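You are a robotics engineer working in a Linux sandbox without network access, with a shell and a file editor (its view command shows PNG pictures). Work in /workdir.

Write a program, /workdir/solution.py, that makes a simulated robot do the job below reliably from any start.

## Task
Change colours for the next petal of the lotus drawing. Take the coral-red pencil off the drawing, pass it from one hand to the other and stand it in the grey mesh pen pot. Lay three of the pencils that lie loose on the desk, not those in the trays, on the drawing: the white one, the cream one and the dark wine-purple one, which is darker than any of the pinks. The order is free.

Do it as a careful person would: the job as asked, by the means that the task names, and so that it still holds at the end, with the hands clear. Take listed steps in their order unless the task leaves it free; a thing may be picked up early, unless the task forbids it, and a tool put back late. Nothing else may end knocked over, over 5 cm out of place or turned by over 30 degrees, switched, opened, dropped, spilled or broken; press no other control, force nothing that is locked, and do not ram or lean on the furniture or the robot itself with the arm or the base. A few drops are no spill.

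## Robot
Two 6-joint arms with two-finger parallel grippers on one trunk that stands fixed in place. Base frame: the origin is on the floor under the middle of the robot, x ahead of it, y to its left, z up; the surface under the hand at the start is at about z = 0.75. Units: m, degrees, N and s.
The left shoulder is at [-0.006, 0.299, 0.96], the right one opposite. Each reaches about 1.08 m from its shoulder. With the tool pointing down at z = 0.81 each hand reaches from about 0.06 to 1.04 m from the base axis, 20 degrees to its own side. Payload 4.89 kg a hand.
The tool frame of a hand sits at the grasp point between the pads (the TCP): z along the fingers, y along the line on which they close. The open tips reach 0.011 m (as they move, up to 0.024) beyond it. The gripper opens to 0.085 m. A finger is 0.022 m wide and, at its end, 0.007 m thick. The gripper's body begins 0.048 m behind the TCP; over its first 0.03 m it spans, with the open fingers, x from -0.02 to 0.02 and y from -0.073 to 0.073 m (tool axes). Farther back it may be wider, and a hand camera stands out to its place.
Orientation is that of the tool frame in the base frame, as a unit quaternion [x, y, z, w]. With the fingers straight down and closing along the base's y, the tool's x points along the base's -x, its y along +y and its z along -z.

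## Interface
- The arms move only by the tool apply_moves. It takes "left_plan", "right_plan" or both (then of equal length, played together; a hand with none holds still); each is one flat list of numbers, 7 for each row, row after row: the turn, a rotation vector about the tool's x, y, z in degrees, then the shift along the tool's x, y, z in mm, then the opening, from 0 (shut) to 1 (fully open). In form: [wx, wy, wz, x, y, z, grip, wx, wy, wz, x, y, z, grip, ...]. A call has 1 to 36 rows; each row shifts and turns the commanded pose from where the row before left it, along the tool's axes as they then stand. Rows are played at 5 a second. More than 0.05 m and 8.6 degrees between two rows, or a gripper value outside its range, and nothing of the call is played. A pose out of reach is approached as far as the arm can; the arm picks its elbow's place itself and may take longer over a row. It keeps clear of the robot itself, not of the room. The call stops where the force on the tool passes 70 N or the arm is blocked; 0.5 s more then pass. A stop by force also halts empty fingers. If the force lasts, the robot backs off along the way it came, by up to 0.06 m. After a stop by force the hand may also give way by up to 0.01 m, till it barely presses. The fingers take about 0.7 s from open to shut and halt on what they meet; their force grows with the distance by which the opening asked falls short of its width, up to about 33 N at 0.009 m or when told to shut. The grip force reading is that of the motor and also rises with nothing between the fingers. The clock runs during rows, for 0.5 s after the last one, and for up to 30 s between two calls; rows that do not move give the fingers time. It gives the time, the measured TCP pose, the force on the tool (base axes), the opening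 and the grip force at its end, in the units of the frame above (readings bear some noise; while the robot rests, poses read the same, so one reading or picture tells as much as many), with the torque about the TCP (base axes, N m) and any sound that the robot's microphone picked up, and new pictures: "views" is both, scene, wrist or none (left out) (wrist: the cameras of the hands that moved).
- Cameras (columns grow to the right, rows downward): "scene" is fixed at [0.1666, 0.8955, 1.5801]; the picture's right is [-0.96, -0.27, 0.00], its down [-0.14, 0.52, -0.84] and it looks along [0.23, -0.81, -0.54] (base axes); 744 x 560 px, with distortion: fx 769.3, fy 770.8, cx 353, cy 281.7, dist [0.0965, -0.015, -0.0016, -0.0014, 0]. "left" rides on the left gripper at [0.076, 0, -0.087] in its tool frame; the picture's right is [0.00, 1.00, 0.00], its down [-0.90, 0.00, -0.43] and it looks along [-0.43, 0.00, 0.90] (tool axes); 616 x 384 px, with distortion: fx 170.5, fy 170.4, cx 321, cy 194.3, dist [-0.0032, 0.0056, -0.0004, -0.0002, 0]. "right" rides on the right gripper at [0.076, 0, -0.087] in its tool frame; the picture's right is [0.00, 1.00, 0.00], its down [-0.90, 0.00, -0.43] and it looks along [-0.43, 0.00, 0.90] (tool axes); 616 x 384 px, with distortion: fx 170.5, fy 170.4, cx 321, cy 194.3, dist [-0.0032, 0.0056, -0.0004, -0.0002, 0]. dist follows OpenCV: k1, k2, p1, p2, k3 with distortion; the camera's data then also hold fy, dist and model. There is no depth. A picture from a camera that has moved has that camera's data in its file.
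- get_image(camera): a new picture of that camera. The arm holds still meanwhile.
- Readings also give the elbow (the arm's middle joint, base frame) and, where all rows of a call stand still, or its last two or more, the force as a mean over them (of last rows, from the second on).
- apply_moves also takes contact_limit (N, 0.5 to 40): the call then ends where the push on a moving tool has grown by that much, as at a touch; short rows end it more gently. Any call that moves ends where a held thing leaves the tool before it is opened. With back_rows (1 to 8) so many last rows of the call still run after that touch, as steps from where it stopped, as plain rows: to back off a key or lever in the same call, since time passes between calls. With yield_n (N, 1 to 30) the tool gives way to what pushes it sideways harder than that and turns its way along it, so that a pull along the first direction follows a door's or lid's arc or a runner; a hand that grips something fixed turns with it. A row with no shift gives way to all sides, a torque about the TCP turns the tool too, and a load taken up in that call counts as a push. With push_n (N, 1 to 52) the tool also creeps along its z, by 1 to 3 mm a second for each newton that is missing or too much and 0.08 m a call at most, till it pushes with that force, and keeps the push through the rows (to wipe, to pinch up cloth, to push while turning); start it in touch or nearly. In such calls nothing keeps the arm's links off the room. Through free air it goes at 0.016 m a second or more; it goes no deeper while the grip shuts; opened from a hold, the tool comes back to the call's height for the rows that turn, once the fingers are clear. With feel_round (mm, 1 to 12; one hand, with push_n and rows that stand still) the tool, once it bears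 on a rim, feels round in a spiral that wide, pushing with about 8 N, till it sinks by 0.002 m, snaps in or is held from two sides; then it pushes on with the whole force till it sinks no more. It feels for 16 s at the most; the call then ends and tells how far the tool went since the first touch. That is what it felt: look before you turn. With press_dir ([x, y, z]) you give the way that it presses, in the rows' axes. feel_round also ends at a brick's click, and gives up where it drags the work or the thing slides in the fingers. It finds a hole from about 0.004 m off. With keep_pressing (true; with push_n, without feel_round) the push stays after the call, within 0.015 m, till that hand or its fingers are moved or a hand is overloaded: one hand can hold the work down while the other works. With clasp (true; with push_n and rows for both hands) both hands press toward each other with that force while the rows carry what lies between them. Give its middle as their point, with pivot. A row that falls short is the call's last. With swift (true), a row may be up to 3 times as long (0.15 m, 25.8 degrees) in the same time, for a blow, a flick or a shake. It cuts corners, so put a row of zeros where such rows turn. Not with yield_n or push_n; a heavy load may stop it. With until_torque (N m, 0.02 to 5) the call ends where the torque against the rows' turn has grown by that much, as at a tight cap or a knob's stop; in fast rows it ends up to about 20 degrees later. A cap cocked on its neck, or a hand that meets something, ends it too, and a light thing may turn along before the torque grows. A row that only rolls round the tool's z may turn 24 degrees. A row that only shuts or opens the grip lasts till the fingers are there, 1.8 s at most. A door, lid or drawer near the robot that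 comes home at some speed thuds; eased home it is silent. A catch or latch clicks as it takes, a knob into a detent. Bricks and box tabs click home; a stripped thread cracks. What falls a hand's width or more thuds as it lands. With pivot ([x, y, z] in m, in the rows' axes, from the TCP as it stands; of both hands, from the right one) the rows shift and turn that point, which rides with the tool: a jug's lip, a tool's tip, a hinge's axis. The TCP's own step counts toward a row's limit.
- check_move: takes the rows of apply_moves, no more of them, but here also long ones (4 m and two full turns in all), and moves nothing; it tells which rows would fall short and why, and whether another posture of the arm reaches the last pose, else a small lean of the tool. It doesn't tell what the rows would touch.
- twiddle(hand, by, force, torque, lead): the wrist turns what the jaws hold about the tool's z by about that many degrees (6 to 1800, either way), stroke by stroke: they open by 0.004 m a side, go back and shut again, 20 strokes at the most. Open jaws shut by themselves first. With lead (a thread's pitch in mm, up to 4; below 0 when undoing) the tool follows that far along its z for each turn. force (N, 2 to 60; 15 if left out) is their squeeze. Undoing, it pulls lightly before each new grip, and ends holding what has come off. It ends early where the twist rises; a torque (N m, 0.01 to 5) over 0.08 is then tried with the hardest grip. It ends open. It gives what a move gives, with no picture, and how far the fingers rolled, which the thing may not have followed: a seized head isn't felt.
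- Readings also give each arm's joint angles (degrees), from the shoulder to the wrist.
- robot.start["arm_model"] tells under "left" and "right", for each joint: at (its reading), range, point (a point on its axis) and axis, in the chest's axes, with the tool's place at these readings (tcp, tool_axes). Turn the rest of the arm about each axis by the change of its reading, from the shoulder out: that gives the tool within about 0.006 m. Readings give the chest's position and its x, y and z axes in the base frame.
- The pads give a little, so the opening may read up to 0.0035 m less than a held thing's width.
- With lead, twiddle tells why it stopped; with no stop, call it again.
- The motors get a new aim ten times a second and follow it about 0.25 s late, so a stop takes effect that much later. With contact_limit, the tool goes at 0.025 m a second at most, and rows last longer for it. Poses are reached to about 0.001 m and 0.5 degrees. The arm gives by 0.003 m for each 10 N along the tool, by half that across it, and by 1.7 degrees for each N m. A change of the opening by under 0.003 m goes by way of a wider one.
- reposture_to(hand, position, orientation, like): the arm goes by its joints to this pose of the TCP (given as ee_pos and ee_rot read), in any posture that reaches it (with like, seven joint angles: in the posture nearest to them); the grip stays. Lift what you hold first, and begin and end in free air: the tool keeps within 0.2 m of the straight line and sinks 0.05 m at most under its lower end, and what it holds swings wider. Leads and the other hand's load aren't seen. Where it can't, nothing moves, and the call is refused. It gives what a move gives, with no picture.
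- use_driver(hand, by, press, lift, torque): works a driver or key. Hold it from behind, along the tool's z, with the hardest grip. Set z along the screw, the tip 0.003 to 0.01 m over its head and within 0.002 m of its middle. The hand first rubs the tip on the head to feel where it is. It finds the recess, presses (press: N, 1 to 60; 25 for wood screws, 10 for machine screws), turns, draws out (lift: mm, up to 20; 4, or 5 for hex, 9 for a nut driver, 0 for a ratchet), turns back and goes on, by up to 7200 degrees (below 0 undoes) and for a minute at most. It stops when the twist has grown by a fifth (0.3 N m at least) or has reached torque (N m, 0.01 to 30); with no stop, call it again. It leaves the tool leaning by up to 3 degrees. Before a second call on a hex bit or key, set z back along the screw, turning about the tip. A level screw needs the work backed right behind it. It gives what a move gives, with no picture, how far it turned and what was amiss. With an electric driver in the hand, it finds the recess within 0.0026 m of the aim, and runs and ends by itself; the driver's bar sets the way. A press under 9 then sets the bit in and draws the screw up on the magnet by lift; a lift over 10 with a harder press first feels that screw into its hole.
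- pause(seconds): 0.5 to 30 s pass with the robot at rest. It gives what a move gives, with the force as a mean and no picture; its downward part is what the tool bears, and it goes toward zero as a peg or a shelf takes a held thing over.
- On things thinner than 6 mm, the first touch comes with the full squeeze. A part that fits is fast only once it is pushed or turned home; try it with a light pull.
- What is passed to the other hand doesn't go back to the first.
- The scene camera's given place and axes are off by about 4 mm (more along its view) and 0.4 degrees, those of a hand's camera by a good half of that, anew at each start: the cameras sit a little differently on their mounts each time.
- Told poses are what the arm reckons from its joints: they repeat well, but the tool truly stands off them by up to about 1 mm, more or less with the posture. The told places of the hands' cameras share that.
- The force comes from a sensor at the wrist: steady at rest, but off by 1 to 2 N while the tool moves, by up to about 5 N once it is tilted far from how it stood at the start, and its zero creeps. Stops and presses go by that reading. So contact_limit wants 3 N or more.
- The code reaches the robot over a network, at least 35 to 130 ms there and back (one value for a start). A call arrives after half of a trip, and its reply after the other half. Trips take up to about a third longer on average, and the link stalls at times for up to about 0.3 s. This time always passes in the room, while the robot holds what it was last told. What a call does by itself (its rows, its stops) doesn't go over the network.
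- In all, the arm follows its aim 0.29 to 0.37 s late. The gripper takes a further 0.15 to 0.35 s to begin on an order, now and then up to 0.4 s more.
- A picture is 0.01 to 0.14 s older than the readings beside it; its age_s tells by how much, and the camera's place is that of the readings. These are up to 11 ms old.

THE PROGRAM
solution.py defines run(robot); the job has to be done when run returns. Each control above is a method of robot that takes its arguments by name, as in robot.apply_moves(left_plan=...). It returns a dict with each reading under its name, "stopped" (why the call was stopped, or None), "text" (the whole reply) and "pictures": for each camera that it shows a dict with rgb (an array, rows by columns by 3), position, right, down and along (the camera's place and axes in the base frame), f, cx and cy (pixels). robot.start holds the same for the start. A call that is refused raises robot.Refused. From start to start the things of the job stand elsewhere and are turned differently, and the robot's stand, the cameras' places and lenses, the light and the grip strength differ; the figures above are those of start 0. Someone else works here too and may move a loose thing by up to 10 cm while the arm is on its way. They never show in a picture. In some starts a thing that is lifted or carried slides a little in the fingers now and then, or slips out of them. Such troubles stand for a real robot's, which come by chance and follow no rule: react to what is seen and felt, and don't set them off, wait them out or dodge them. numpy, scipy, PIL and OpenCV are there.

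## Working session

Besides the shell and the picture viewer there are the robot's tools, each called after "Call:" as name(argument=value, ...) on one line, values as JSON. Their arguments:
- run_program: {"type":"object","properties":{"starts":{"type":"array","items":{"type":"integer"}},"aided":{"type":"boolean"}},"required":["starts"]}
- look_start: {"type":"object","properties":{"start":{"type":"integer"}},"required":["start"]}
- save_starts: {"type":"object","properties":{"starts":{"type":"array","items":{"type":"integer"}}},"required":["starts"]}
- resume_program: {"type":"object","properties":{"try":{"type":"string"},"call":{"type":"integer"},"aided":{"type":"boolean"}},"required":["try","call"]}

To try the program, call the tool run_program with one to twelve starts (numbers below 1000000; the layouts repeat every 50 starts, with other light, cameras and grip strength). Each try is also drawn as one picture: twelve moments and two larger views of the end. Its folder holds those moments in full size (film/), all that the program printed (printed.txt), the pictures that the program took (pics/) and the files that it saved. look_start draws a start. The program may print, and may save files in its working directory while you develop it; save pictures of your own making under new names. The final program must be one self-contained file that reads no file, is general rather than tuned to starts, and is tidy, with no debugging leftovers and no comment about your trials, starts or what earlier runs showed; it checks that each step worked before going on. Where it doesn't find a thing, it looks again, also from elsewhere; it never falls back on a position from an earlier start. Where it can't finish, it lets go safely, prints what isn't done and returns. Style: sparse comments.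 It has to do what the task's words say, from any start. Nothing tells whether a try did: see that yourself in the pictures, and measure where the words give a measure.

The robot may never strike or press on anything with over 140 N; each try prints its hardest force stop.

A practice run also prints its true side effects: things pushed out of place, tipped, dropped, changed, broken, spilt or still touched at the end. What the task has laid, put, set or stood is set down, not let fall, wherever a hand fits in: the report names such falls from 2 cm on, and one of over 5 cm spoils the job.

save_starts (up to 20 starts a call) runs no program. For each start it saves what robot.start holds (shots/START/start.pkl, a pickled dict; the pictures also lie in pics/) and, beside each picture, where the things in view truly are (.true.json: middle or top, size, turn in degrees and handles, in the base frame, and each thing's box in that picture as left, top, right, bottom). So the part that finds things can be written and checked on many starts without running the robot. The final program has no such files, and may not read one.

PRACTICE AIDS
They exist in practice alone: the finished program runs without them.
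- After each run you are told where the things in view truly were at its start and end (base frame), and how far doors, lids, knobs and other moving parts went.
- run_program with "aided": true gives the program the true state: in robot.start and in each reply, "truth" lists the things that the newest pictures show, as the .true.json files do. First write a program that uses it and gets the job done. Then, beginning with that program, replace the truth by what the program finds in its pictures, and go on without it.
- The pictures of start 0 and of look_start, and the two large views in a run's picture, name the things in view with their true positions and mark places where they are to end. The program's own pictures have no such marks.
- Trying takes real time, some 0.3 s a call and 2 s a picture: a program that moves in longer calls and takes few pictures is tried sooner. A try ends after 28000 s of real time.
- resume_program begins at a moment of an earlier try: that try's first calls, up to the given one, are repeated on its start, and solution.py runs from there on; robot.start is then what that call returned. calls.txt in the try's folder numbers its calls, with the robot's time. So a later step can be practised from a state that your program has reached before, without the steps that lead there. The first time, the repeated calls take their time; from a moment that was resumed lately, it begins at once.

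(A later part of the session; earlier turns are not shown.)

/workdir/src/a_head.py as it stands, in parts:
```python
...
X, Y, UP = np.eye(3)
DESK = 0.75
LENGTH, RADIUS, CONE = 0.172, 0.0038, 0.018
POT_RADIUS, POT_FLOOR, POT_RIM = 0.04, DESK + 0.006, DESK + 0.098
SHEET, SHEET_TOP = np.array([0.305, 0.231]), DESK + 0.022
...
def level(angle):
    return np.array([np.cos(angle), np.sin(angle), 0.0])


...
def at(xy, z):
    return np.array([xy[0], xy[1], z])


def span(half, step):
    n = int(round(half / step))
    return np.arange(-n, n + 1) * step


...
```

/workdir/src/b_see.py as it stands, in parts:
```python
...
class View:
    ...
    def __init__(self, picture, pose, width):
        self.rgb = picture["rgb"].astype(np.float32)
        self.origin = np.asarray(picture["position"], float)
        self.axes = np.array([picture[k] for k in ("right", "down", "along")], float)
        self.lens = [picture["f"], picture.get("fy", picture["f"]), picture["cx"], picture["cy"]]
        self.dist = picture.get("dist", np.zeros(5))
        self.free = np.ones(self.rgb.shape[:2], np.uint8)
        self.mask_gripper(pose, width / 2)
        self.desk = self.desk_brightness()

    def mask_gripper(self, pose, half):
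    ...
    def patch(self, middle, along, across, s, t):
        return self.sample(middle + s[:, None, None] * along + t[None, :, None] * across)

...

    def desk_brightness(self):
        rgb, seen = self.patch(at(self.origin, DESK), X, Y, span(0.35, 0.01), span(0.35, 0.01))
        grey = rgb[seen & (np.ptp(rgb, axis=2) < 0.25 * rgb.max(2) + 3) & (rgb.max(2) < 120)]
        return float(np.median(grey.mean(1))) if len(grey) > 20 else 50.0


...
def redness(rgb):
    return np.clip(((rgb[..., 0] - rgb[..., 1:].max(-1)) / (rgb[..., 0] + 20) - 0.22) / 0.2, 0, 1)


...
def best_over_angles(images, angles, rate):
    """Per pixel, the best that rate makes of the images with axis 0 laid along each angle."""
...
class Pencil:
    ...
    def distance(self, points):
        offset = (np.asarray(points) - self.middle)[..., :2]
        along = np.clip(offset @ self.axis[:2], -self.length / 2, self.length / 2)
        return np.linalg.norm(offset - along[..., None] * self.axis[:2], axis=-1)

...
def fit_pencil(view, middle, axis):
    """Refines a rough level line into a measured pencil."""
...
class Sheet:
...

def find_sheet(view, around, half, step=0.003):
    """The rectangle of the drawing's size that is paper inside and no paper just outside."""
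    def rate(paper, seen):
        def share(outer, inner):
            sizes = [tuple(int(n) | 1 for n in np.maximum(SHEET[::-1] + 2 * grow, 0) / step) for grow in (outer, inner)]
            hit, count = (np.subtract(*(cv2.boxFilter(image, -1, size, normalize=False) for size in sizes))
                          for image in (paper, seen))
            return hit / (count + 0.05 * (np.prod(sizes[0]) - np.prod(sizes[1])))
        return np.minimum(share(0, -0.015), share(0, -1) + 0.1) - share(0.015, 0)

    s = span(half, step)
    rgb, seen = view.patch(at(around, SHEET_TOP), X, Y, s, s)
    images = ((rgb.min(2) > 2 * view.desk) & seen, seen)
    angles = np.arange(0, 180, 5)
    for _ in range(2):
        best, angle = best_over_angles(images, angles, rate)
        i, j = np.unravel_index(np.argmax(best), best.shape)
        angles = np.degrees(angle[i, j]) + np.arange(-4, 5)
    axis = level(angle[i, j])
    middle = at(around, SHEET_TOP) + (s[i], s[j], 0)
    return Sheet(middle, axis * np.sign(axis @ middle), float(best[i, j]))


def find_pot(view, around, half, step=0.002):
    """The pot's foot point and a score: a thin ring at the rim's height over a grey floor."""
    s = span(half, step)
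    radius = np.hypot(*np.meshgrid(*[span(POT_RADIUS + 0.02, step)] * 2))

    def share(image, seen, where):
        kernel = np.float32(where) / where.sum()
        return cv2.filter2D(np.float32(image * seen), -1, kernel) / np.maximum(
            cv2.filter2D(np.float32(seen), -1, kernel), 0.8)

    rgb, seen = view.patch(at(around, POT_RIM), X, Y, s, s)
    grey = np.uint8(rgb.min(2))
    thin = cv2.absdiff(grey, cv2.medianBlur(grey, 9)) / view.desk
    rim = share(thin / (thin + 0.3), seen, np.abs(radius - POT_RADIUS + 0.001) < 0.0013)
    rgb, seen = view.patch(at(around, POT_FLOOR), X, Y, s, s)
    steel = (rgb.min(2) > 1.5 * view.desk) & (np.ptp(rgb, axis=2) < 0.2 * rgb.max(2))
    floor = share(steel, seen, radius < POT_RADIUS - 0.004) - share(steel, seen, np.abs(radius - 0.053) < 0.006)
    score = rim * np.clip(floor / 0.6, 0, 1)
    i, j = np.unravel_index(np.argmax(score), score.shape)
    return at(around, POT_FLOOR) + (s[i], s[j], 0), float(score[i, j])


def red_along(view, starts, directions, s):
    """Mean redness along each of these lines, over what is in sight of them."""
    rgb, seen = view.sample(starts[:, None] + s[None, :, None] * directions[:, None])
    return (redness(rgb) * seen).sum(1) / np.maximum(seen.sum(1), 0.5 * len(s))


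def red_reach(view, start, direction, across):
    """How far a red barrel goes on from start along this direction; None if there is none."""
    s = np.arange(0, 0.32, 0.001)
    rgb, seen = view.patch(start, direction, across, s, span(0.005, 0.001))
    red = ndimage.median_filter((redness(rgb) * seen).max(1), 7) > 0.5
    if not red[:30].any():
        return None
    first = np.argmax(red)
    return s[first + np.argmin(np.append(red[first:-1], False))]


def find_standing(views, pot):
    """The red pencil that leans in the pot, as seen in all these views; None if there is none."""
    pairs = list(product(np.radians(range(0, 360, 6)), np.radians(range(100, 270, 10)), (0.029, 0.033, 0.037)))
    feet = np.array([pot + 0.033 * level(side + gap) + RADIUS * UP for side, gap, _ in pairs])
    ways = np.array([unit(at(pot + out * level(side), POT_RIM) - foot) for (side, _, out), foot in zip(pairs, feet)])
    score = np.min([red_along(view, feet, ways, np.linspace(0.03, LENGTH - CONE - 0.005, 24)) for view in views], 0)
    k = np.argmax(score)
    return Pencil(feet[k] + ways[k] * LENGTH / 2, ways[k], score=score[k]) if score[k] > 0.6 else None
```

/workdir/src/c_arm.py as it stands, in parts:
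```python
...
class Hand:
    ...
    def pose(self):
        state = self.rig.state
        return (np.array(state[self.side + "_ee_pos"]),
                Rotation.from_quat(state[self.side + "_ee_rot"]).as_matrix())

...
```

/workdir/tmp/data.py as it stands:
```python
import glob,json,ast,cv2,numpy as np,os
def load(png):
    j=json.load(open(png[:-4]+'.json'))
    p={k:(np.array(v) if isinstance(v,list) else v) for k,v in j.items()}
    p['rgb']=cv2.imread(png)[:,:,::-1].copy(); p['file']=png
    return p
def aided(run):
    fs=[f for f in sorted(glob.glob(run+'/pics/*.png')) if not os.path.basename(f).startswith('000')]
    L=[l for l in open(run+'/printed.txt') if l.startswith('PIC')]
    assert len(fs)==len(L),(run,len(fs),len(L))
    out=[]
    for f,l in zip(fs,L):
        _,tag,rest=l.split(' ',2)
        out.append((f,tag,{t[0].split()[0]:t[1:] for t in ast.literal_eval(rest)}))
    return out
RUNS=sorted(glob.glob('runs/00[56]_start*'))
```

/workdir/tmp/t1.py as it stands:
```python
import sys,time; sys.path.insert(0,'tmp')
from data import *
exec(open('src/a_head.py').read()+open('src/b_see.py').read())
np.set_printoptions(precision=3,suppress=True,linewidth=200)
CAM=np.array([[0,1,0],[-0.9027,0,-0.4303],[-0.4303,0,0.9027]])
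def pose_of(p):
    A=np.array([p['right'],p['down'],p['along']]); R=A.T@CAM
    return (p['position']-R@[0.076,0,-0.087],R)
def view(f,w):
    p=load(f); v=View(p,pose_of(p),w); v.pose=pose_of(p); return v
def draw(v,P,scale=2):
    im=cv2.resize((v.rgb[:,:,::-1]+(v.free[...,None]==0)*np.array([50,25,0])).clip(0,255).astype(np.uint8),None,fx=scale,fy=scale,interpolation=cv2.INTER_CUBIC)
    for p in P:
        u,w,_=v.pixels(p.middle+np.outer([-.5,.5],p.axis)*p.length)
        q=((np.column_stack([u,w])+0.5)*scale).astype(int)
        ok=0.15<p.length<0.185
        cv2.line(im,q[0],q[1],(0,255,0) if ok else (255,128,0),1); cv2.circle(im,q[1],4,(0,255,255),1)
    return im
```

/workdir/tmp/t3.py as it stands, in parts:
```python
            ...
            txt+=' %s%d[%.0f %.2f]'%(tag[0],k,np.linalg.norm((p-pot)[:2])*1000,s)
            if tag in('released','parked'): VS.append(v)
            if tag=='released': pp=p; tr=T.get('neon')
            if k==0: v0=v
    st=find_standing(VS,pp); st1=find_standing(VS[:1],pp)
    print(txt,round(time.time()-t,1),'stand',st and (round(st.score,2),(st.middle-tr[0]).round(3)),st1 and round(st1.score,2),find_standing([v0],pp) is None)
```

```bash
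cd /workdir && cat > tmp/t4.py <<'EOF'
from t1 import *
for run in RUNS:
    A=aided(run); txt=run[9:].ljust(8)
    hov=[k for k,a in enumerate(A) if a[1]=='hover'][1::2]
    for k,n in zip(hov,['neon','white','mulberry','cream']):
        f,tag,T=A[k]; v=view(f,.022)
        if n not in T: continue
        c=np.array(T[n][0]); ax=level(np.radians(T[n][1]))
        p=fit_pencil(v,c,ax)
        if p is None: txt+=' None'; continue
        y=v.pose[1][:,1]; q=p.middle+p.axis*((c-p.middle)@p.axis)
        txt+=' %s[%.1f %.1f° L%.0f %s %s]'%(n[0],(q-c)@y*1000,np.degrees(np.cross(ax,p.axis*np.sign(p.axis@ax))[2]),p.length*1000,'W' if p.whole else '-',p.kind)
        if n=='neon': col=p.colour
    f,tag,T=A[7]; v=view(f,.0076); P,R=v.pose
    p=fit_pencil(v,P+R@[0.04,0,0.0218],R[:,0]); q=R.T@(p.middle-P); a=R.T@p.axis
    c=R.T@(np.array(T['neon'][0])-P)
    print(txt,'held y %.1f'%((q-a*q[0]/a[0])[1]*1000),'reach %.1f'%((0.015+red_reach(v,P+R@[0.015,0,0.0218],R[:,0],R[:,1])-c[0])*1000),(c*1000).round(1),col.astype(int),'%.2f'%((col[2]-col[1])/(col[0]-col[1])))
print()
for run in RUNS:
    A=aided(run); txt=run[9:].ljust(8)
    for k,n in zip([k for k,a in enumerate(A) if a[1]=='laid'],['white','mulberry','cream']):
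        for kk in (k,len(A)-1):
            f,tag,T=A[kk]; v=view(f,.022); c=np.array(T[n][0]); ax=level(np.radians(T[n][1]))
            p=fit_pencil(v,c,ax)
            txt+=' %s[%s]'%(n[0],p and '%.1f L%.0f s%.2f %s'%(p.distance(c)*1000,p.length*1000,p.score,p.kind))
    print(txt)
EOF
python3 tmp/t4.py
```

```text
start2   n[3.8 -0.0° L166 W red] w[3.8 0.0° L170 W pale] m[3.7 0.0° L166 W wine] c[3.4 -0.3° L165 W pale] held y 1.6 reach 72.6 [ 0.4  0.5 22.2] [169  28  38] 0.07
start1   n[1.5 -0.6° L166 W red] w[-0.4 -0.3° L171 W pale] m[-0.4 -0.3° L168 W wine] c[-0.4 -0.3° L164 W pale] held y 0.2 reach 71.3 [ 0.7 -0.6 22.9] [148  30  39] 0.07
start11  n[-0.7 -0.6° L170 W red] w[-0.4 0.3° L173 W pale] m[-1.3 -0.5° L170 W wine] c[-2.3 0.0° L166 W pale] held y -0.9 reach 73.5 [-0.5 -0.7 22.6] [146  22  31] 0.07
start12  n[3.4 0.3° L164 W red] w[3.4 0.3° L168 W pale] m[3.2 0.6° L168 W wine] c[3.4 0.3° L164 W pale] held y 1.4 reach 71.1 [ 0.9 -0.2 23.1] [125  19  25] 0.05
start16  n[2.4 -0.3° L173 W red] w[1.9 -0.3° L171 W pale] m[1.9 0.3° L174 W wine] c[1.5 0.0° L171 W pale] held y 0.9 reach 74.9 [-0.9 -0.5 21.8] [145  23  33] 0.08
start17  n[-1.1 -0.3° L178 W red] w[-2.2 0.6° L177 W pale] m[-1.1 -0.3° L180 W wine] c[-0.7 0.6° L173 W pale] held y -0.9 reach 76.0 [-0.   0.  22.7] [136  20  27] 0.06
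start21  n[0.0 -0.0° L166 W red] w[-1.1 0.3° L166 W pale] m[-1.1 0.3° L166 W wine] c[-1.5 0.0° L164 W pale] held y -0.4 reach 70.4 [ 0.6  0.2 22.9] [133  20  30] 0.08
start24  n[0.7 -0.0° L174 W red] w[1.5 0.6° L172 W pale] m[1.9 0.3° L171 W wine] c[0.7 0.0° L168 W pale] held y 0.6 reach 76.8 [-1.8  0.6 21.8] [153  25  34] 0.08
start3   n[2.9 -0.3° L170 W red] w[-0.4 -0.3° L173 W pale] m[1.9 0.3° L168 W wine] c[1.1 -0.3° L150 W pale] held y 0.4 reach 72.6 [-0.6 -1.4 23.8] [137  22  30] 0.08
start4   n[1.5 -0.6° L171 W red] w[0.4 -0.3° L171 W pale] m[0.7 0.0° L171 W wine] c[0.8 0.0° L171 W pale] held y 1.1 reach 73.9 [ 1.1  0.3 22.8] [132  21  29] 0.08
start5   n[-0.4 -0.3° L172 W red] w[-3.0 0.6° L176 W pale] m[-0.7 0.6° L171 W wine] c[-1.7 0.4° L166 W pale] held y -1.5 reach 84.7 [ 0.3 -0.5 22. ] [188  28  35] 0.04
start7   n[1.5 -0.6° L174 W red] w[0.4 -0.3° L178 W pale] m[1.3 -0.1° L178 W wine] c[1.5 -0.6° L171 W pale] held y 1.1 reach 73.5 [-0.5  0.6 22.2] [135  23  33] 0.09
start9   n[-0.7 -0.6° L176 W red] w[0.4 -0.3° L174 W pale] m[-1.5 -0.6° L178 W wine] c[-0.4 0.3° L171 W pale] held y -0.8 reach 75.2 [-0.2  0.5 24.6] [167  29  38] 0.07

start2   w[1.5 L183 s0.78 pale] w[None] m[4.3 L168 s0.91 wine] m[3.0 L99 s0.79 wine] c[2.0 L162 s0.82 pale] c[1.9 L108 s0.75 pale]
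start1   w[3.0 L178 s0.79 pale] w[None] m[0.4 L171 s0.91 wine] m[12.0 L72 s0.87 wine] c[2.5 L164 s0.80 pale] c[3.0 L111 s0.75 pale]
start11  w[4.1 L183 s0.77 pale] w[None] m[1.1 L171 s0.91 wine] m[None] c[3.4 L162 s0.83 pale] c[4.1 L89 s0.74 pale]
start12  w[0.4 L180 s0.77 pale] w[None] m[2.2 L168 s0.92 wine] m[4.1 L168 s0.89 red] c[0.4 L158 s0.83 pale] c[None]
start16  w[1.5 L194 s0.77 pale] w[None] m[0.8 L176 s0.91 wine] m[1.9 L173 s0.88 wine] c[0.7 L166 s0.85 pale] c[None]
start17  w[4.6 L198 s0.79 pale] w[4.1 L213 s0.45 pale] m[1.9 L180 s0.91 wine] m[None] c[3.7 L170 s0.82 pale] c[None]
start21  w[5.0 L189 s0.78 pale] w[None] m[1.9 L168 s0.91 wine] m[None] c[4.2 L160 s0.85 pale] c[None]
start24  w[1.1 L224 s0.77 pale] w[None] m[2.2 L172 s0.91 wine] m[None] c[0.7 L165 s0.84 pale] c[1.5 L102 s0.74 pale]
start3   w[2.8 L186 s0.79 pale] w[1.5 L189 s0.58 pale] m[0.4 L170 s0.91 wine] m[None] c[1.5 L165 s0.84 pale] c[None]
start4   w[2.2 L190 s0.77 pale] w[0.8 L194 s0.61 pale] m[0.6 L172 s0.91 wine] m[None] c[1.5 L166 s0.84 pale] c[None]
start5   w[5.0 L189 s0.75 pale] w[None] m[1.9 L165 s0.90 wine] m[1.5 L105 s0.85 red] c[4.1 L165 s0.80 other] c[3.4 L144 s0.57 pale]
start7   w[2.6 L209 s0.73 pale] w[None] m[0.4 L178 s0.91 wine] m[0.2 L174 s0.90 wine] c[2.2 L165 s0.82 pale] c[None]
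start9   w[3.8 L225 s0.74 pale] w[None] m[0.8 L178 s0.91 wine] m[0.4 L99 s0.82 wine] c[3.4 L168 s0.83 pale] c[9.0 L79 s0.55 pale]
```

```bash
cd /workdir && python3 - <<'EOF'
s=open('src/b_see.py').read()
s=s.replace('''        self.desk = self.desk_brightness()
''','''        self.desk = self.balance()
''')
s=s.replace('''    def desk_brightness(self):
        rgb, seen = self.patch(at(self.origin, DESK), X, Y, span(0.35, 0.01), span(0.35, 0.01))
        grey = rgb[seen & (np.ptp(rgb, axis=2) < 0.25 * rgb.max(2) + 3) & (rgb.max(2) < 120)]
        return float(np.median(grey.mean(1))) if len(grey) > 20 else 50.0
''','''    def balance(self):
        """Takes out most of the colour cast that the dark desk shows, and gives the desk's brightness."""
        rgb, seen = self.patch(at(self.origin, DESK), X, Y, span(0.35, 0.01), span(0.35, 0.01))
        grey = rgb[seen & (np.ptp(rgb, axis=2) < 0.35 * rgb.max(2) + 3) & (rgb.max(2) < 120)]
        if len(grey) < 20:
            return 50.0
        tone = np.median(grey, axis=0) + 1
        self.rgb /= np.float32(tone / tone.mean() / DESK_TINT) ** 0.75
        return float(tone.mean())
''')
s=s.replace('''    return np.clip(((rgb[..., 0] - rgb[..., 1:].max(-1)) / (rgb[..., 0] + 20) - 0.22) / 0.2, 0, 1)
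''','''    return (rgb[..., 0] - rgb[..., 1:].max(-1)) / (rgb[..., 0] + 20)
''')
s=s.replace('''    return (redness(rgb) * seen).sum(1) / np.maximum(seen.sum(1), 0.5 * len(s))
''','''    return (np.clip(redness(rgb) / 0.2 - 0.75, 0, 1) * seen).sum(1) / np.maximum(seen.sum(1), 0.5 * len(s))
''')
s=s.replace('''    red = ndimage.median_filter((redness(rgb) * seen).max(1), 7) > 0.5
    if not red[:30].any():
        return None
    first = np.argmax(red)
    return s[first + np.argmin(np.append(red[first:-1], False))]
''','''    red = ndimage.median_filter((redness(rgb) * seen).max(1), 7)
    first = np.argmax(red[:30])
    if red[first] < 0.3:
        return None
    return s[first + np.argmax(np.append(red[first:-1], 0) < 0.55 * red[first])]
''')
a=s.index('def find_sheet'); b=s.index('def find_pot')
s=s[:a]+'''def find_sheet(view, around, half, step=0.003):
    """The rectangle of the drawing's size that is paper inside and no paper just outside."""
    def band(image, inner, outer):
        sizes = [tuple(int(n) | 1 for n in np.maximum(SHEET[::-1] + 2 * grow, 0) / step) for grow in (outer, inner)]
        sums = [cv2.boxFilter(image, -1, size, normalize=False) for size in sizes]
        return (sums[0] - sums[1]) / (np.prod(sizes[0]) - np.prod(sizes[1]))

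    def rate(paper, bare):
        inside, outside = band(paper - bare, -0.015, 0), band(bare - paper, 0, 0.015)
        return np.minimum(inside, outside + 0.1) + 0.2 * (inside + outside) - 2 * band(bare, -1, -0.01)

    s = span(half, step)
    rgb, seen = view.patch(at(around, SHEET_TOP), X, Y, s, s)
    light = (rgb.min(2) > 1.3 * view.desk) & (rgb.mean(2) > 2.3 * view.desk)
    angles = np.arange(0, 180, 5)
    for _ in range(2):
        best, angle = best_over_angles((light & seen, ~light & seen), angles, rate)
        i, j = np.unravel_index(np.argmax(best), best.shape)
        angles = np.degrees(angle[i, j]) + np.arange(-4, 5)
    middle, axis = at(around, SHEET_TOP) + (s[i], s[j], 0), level(angle[i, j])
    return Sheet(middle, axis * np.sign(axis @ middle), float(best[i, j]))


'''+s[b:]
a=s.index('def find_standing')
s=s[:a]+'''def find_standing(sights):
    """The red pencil that leans in the pot in every one of these (view, pot); None if there is none."""
    leans = list(product(np.radians(range(0, 360, 5)), np.radians(range(100, 270, 10)), (0.029, 0.033, 0.037)))
    feet = np.array([0.033 * level(side + gap) + RADIUS * UP for side, gap, _ in leans])
    ways = np.array([out * level(side) + (POT_RIM - POT_FLOOR) * UP for side, _, out in leans]) - feet
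    ways /= np.linalg.norm(ways, axis=1, keepdims=True)
    s = np.linspace(0.03, LENGTH - 2 * CONE, 24)
    score = np.min([red_along(view, pot + feet, ways, s) for view, pot in sights], axis=0)
    k = np.argmax(score)
    middle = sights[-1][1] + feet[k] + ways[k] * LENGTH / 2
    return Pencil(middle, ways[k], score=score[k]) if score[k] > 0.6 else None

'''
open('src/b_see.py','w').write(s)
s=open('src/a_head.py').read()
s=s.replace('DESK = 0.75\n','DESK, DESK_TINT = 0.75, np.array([1.04, 0.98, 0.98])\n').replace('0.0038, 0.018','0.0038, 0.013')
open('src/a_head.py','w').write(s)
s=open('tmp/t3.py').read()
s=s.replace("VS.append(v)","VS.append((v,p))").replace("find_standing(VS,pp)","find_standing(VS)").replace("find_standing(VS[:1],pp)","find_standing(VS[:1])").replace("find_standing([v0],pp)","find_standing([(v0,pp)])").replace("round(st.score,2)","float(round(st.score,2))")
open('tmp/t3.py','w').write(s)
EOF
python3 tmp/t3.py; python3 tmp/t4.py | head -13 | cut -c 100-
```

```text
start2   s0[1094 4° 0.20] s2[50 -80° 0.32] s3[4 10° 0.88] s4[2 10° 0.90] o23[3 10° 0.59] e35[4 12° 0.77] 1.4
         s0[5 0.62] s1[646 0.23] s2[1 0.60] s3[471 0.23] p15[6 0.68] i17[6 0.66] r18[5 0.70] p19[6 0.72] 1.0 stand (0.99, array([-0.005, -0.004,  0.004])) 1.0 True
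start1   s0[1095 4° 0.20] s2[53 -80° 0.44] s3[2 10° 0.95] s4[3 10° 0.80] o23[2 10° 0.67] e35[2 10° 0.76] 1.4
         s0[2 0.74] s1[614 0.17] s2[4 0.61] s3[608 0.20] p15[1 0.72] i17[3 0.68] r18[4 0.77] p19[2 0.77] 1.0 stand (0.97, array([0.003, 0.003, 0.003])) 1.0 True
start11  s0[933 90° 0.38] s2[698 -90° 0.40] s3[3 10° 0.89] s4[5 10° 0.78] o23[1 10° 0.68] e35[8 11° 0.81] 1.4
         s0[5 0.76] s1[713 0.19] s2[186 0.15] s3[286 0.24] p15[2 0.68] i17[4 0.63] r18[4 0.72] p19[6 0.60] 1.0 stand (1.0, array([-0.003,  0.006,  0.009])) 1.0 True
start12  s0[932 90° 0.41] s2[682 -90° 0.41] s3[8 11° 0.77] s4[3 10° 0.89] o23[3 10° 0.54] e35[5 10° 0.17] 1.5
         s0[4 0.64] s1[664 0.13] s2[8 0.75] s3[677 0.29] p15[3 0.66] i17[3 0.62] r18[2 0.67] p19[9 0.42] 1.0 stand (0.78, array([-0.001,  0.01 ,  0.007])) 1.0 True
start16  s0[953 0° 0.28] s2[4 10° 0.43] s3[3 11° 0.92] s4[3 10° 0.82] o23[6 10° 0.63] e35[6 12° 0.64] 1.3
         s0[3 0.69] s1[784 0.28] s2[3 0.76] s3[558 0.32] p15[0 0.68] i17[1 0.65] r18[2 0.68] p19[5 0.72] 1.0 stand (0.82, array([0.005, 0.007, 0.005])) 1.0 True
start17  s0[944 90° 0.36] s2[53 -81° 0.52] s3[1 9° 0.48] s4[4 10° 0.54] o23[10 12° 0.51] e35[46 -79° 0.40] 1.4
         s0[2 0.65] s1[744 0.17] s2[6 0.24] s3[660 0.19] p15[3 0.65] i17[4 0.63] r18[4 0.70] p19[5 0.68] 1.0 stand (1.0, array([ 0.003, -0.001,  0.003])) 1.0 True
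start21  s0[915 90° 0.35] s2[714 -90° 0.43] s3[4 9° 0.89] s4[5 10° 0.84] o23[3 10° 0.64] e35[4 11° 0.55] 1.2
         s0[2 0.62] s1[716 0.15] s2[326 0.11] s3[436 0.22] p15[2 0.66] i17[5 0.64] r18[3 0.70] p19[4 0.70] 1.0 stand (1.0, array([ 0.003, -0.001,  0.004])) 1.0 True
start24  s0[881 90° 0.40] s2[12 0° 0.38] s3[6 10° 0.76] s4[9 10° 0.71] o23[10 12° 0.60] e35[9 10° 0.71] 1.4
         s0[5 0.49] s1[415 0.21] s2[6 0.81] s3[7 0.73] p15[4 0.64] i17[6 0.61] r18[7 0.66] p19[9 0.57] 1.0 stand (0.7, array([-0.002, -0.006,  0.005])) 1.0 True
start3   s0[910 90° 0.40] s2[688 -90° 0.42] s3[3 10° 0.89] s4[3 10° 0.84] o23[1 10° 0.68] e35[4 11° 0.68] 1.5
         s0[5 0.71] s1[520 0.23] s2[2 0.70] s3[3 0.41] p15[4 0.62] i17[7 0.64] r18[7 0.66] p19[6 0.64] 1.0 stand (0.7, array([ 0.002, -0.002,  0.006])) 1.0 True
start4   s0[736 0° 0.42] s2[703 -90° 0.49] s3[3 10° 0.61] s4[3 10° 0.69] o23[4 10° 0.69] e35[52 -78° 0.35] 1.3
         s0[4 0.68] s1[670 0.15] s2[3 0.81] s3[593 0.21] p15[3 0.69] i17[3 0.66] r18[4 0.72] p19[4 0.71] 1.1 stand (1.0, array([0.007, 0.009, 0.007])) 1.0 True
start5   s0[57 -8° 0.27] s2[9 0° 0.61] s3[4 10° 0.78] s4[3 10° 0.70] o23[1 10° 0.67] e35[6 10° 0.79] 1.4
         s0[5 0.66] s1[666 0.21] s2[1 0.80] s3[320 0.22] p15[4 0.65] i17[3 0.67] r18[1 0.68] p19[4 0.68] 1.1 stand (0.97, array([-0.002,  0.004,  0.003])) 1.0 True
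start7   s0[932 90° 0.39] s2[30 9° 0.38] s3[3 11° 0.72] s4[5 10° 0.68] o23[10 12° 0.61] e35[6 13° 0.51] 1.6
         s0[3 0.68] s1[618 0.22] s2[6 0.68] s3[634 0.31] p15[3 0.69] i17[3 0.65] r18[2 0.74] p19[3 0.79] 1.0 stand (0.62, array([-0.002, -0.   ,  0.004])) 1.0 True
start9   s0[956 0° 0.29] s2[7 11° 0.48] s3[2 11° 0.81] s4[6 11° 0.66] o23[10 12° 0.56] e35[10 12° 0.54] 1.3
         s0[4 0.63] s1[917 0.25] s2[7 0.69] s3[700 0.30] p15[2 0.64] i17[3 0.63] r18[3 0.60] p19[8 0.55] 1.1 stand (1.0, array([0.002, 0.011, 0.008])) 1.0 True
 pale] held y 1.6 reach 71.6 [ 0.4  0.5 22.2] [168  28  38] 0.07
164 W pale] held y 0.2 reach 71.3 [ 0.7 -0.6 22.9] [149  30  38] 0.07
66 W pale] held y -0.9 reach 72.5 [-0.5 -0.7 22.6] [143  23  31] 0.07
ale] held y 1.4 reach 70.1 [ 0.9 -0.2 23.1] [122  20  26] 0.06
 pale] held y 0.9 reach 74.9 [-0.9 -0.5 21.8] [145  23  32] 0.07
73 W pale] held y -0.9 reach 75.0 [-0.   0.  22.7] [133  20  28] 0.07
 W pale] held y -0.4 reach 69.4 [ 0.6  0.2 22.9] [133  21  29] 0.08
pale] held y 0.6 reach 76.8 [-1.8  0.6 21.8] [153  25  34] 0.07
 W pale] held y 0.4 reach 72.6 [-0.6 -1.4 23.8] [139  22  30] 0.07
 pale] held y 1.1 reach 72.9 [ 1.1  0.3 22.8] [131  21  29] 0.07
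6 W pale] held y -1.5 reach 70.7 [ 0.3 -0.5 22. ] [174  29  38] 0.06
 W pale] held y 1.1 reach 73.5 [-0.5  0.6 22.2] [141  23  32] 0.07
71 W pale] held y -0.8 reach 74.2 [-0.2  0.5 24.6] [166  29  38] 0.07
```

```bash
cd /workdir && python3 - <<'EOF'
import pickle,numpy as np
np.set_printoptions(precision=3,suppress=True,linewidth=200)
s=pickle.load(open('shots/0/start.pkl','rb'))
print(s['arm_model']['left']['range'], s['arm_model']['right']['range'])
P=np.array([np.r_[(s:=pickle.load(open(f'shots/{k}/start.pkl','rb')))['left_ee_pos'],s['right_ee_pos'],s['left_ee_rot'],s['right_ee_rot'],s['chest position']] for k in range(35)])
print(P.min(0)); print(P.max(0))
print(list(s.keys()))
EOF
cat runs/006_start17/calls.txt | head -30; grep -v PIC runs/006_start17/printed.txt | head -60
```

```text
[[-170.0, 170.0], [-95.0, 112.0], [0.0, 0.0], [2.0, 164.0], [-66.0, 273.0], [-170.0, 170.0], [-175.0, 175.0]] [[-170.0, 170.0], [-95.0, 112.0], [0.0, 0.0], [2.0, 164.0], [-66.0, 273.0], [-170.0, 170.0], [-175.0, 175.0]]
[ 0.462  0.041  1.06   0.473 -0.473  1.061 -0.001  1.    -0.001 -0.001 -0.001  1.    -0.002 -0.001 -0.    -0.     0.96 ]
[ 0.632  0.279  1.166  0.663 -0.192  1.167  0.001  1.     0.001  0.001  0.002  1.     0.001  0.002  0.     0.     0.96 ]
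['stopped', 'text', 'clock', 'left_ee_pos', 'left_ee_rot', 'left_contact_force', 'left_moment', 'left_grip_width', 'left_gripper_force', 'left_joint angles', 'left_elbow', 'right_ee_pos', 'right_ee_rot', 'right_contact_force', 'right_moment', 'right_grip_width', 'right_gripper_force', 'right_joint angles', 'right_elbow', 'chest position', 'chest axes', 'pictures', 'arm_model']
1 1.9 s apply_moves
2 2.0 s get_image
3 3.6 s apply_moves
4 5.1 s apply_moves
5 5.2 s get_image
6 7.7 s apply_moves
7 7.7 s get_image
8 9.4 s apply_moves
9 9.5 s get_image
10 12.0 s apply_moves
11 12.1 s get_image
12 17.4 s apply_moves
13 17.5 s get_image
14 18.8 s apply_moves
15 18.8 s get_image
16 19.9 s apply_moves
17 22.1 s apply_moves
18 22.9 s apply_moves
19 24.6 s apply_moves
20 25.7 s apply_moves
21 25.8 s get_image
22 31.1 s apply_moves
23 34.6 s apply_moves
24 34.7 s get_image
25 34.8 s get_image
26 35.9 s apply_moves
27 35.9 s get_image
28 38.8 s apply_moves
29 38.9 s get_image
30 39.0 s get_image
[16.1  6.6 83.9 90.5 90.  16.1] [16.1, 6.5, 0.0, 83.9, 90.5, 90.0, 16.1]
[ -2.  -11.3 101.5  90.3  89.9  -1.9] [-1.9, -11.3, 0.0, 101.4, 90.3, 89.9, -1.9]
   STOP right 22.1 stopped in row 8 (right hand): the force on the tool changed by as much as was asked; the commanded pose now l [ 0.93   -0.2151  0.7973] 0.0223
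touch [ 0.93   -0.2151  0.7973]
grip 0.0076 26.6 [ 0.93   -0.2152  0.7987] [0.4, 0.6, -0.2]
lifted 0.0076 27.3
right at [ 0.4992 -0.165   0.8732] 0.0076 [-6.6, 13.2, 0.0, 131.1, 138.2, 45.4, 80.9]
left at [ 0.4993 -0.0303  0.9798] [ 0.5        -0.02979185  0.98020815] [17.6, 14.2, 0.0, 115.2, 146.2, 47.8, 24.2]
left at [ 0.4997 -0.1008  0.9093] [ 0.5        -0.10050253  0.90949747] [24.7, 27.4, 0.0, 111.4, 161.2, 50.1, 33.0]
both 0.0079 0.0072 [1.1, 0.8, -2.2] [1.4, -1.1, 2.8]
left has 0.0079
   STOP left 58.1 stopped in row 12 (left hand): the force on the tool changed by as much as was asked; the commanded pose now l [0.4619 0.4386 0.9006] 0.0079
stood 0.15564812515111395 0.0079
   STOP right 72.7 stopped in row 8 (right hand): the force on the tool changed by as much as was asked; the commanded pose now l [ 0.4581 -0.3742  0.7744] 0.022
touch [ 0.4581 -0.3742  0.7744]
grip 0.0076 26.6 [ 0.4582 -0.3741  0.7751] [0.6, 0.2, -0.3]
lifted 0.0076 27.1
over [ 0.9096 -0.1738  0.8215] [ 0.90934654 -0.17402426  0.8217    ] 0.0076 [7.4, 66.0, 0.0, 34.3, 100.3, 90.1, -2.2]
   STOP right 83.7 stopped in row 5 (right hand): the force on the tool changed by as much as was asked; the commanded pose now l [ 0.9092 -0.174   0.7976] 0.0076
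laid [ 0.9092 -0.174   0.7976] 0.0076
   STOP right 95.8 stopped in row 8 (right hand): the force on the tool changed by as much as was asked; the commanded pose now l [ 0.4461 -0.1567  0.7741] 0.0216
touch [ 0.4461 -0.1567  0.7741]
grip 0.0076 26.3 [ 0.4462 -0.1568  0.7753] [0.4, -0.1, 0.5]
lifted 0.0076 26.4
over [ 0.9028 -0.1313  0.8205] [ 0.90221762 -0.13194718  0.8212    ] 0.0076 [10.3, 67.9, 0.0, 30.6, 98.3, 90.0, 0.6]
   STOP right 106.6 stopped in row 5 (right hand): the force on the tool changed by as much as was asked; the commanded pose now l [ 0.903  -0.1314  0.7978] 0.0076
laid [ 0.903  -0.1314  0.7978] 0.0076
   STOP right 121.0 stopped in row 8 (right hand): the force on the tool changed by as much as was asked; the commanded pose now l [ 0.7619 -0.124   0.7742] 0.0216
touch [ 0.7619 -0.124   0.7742]
grip 0.0076 26.6 [ 0.7619 -0.1238  0.7754] [0.3, 0.2, -0.2]
lifted 0.0076 26.4
over [ 0.895  -0.0927  0.8217] [ 0.89553545 -0.09250927  0.8216    ] 0.0076 [12.8, 69.1, 0.0, 28.0, 97.3, 89.9, 3.1]
   STOP right 131.5 stopped in row 6 (right hand): the force on the tool changed by as much as was asked; the commanded pose now l [ 0.8955 -0.0926  0.7977] 0.0076
laid [ 0.8955 -0.0926  0.7977] 0.0076
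```

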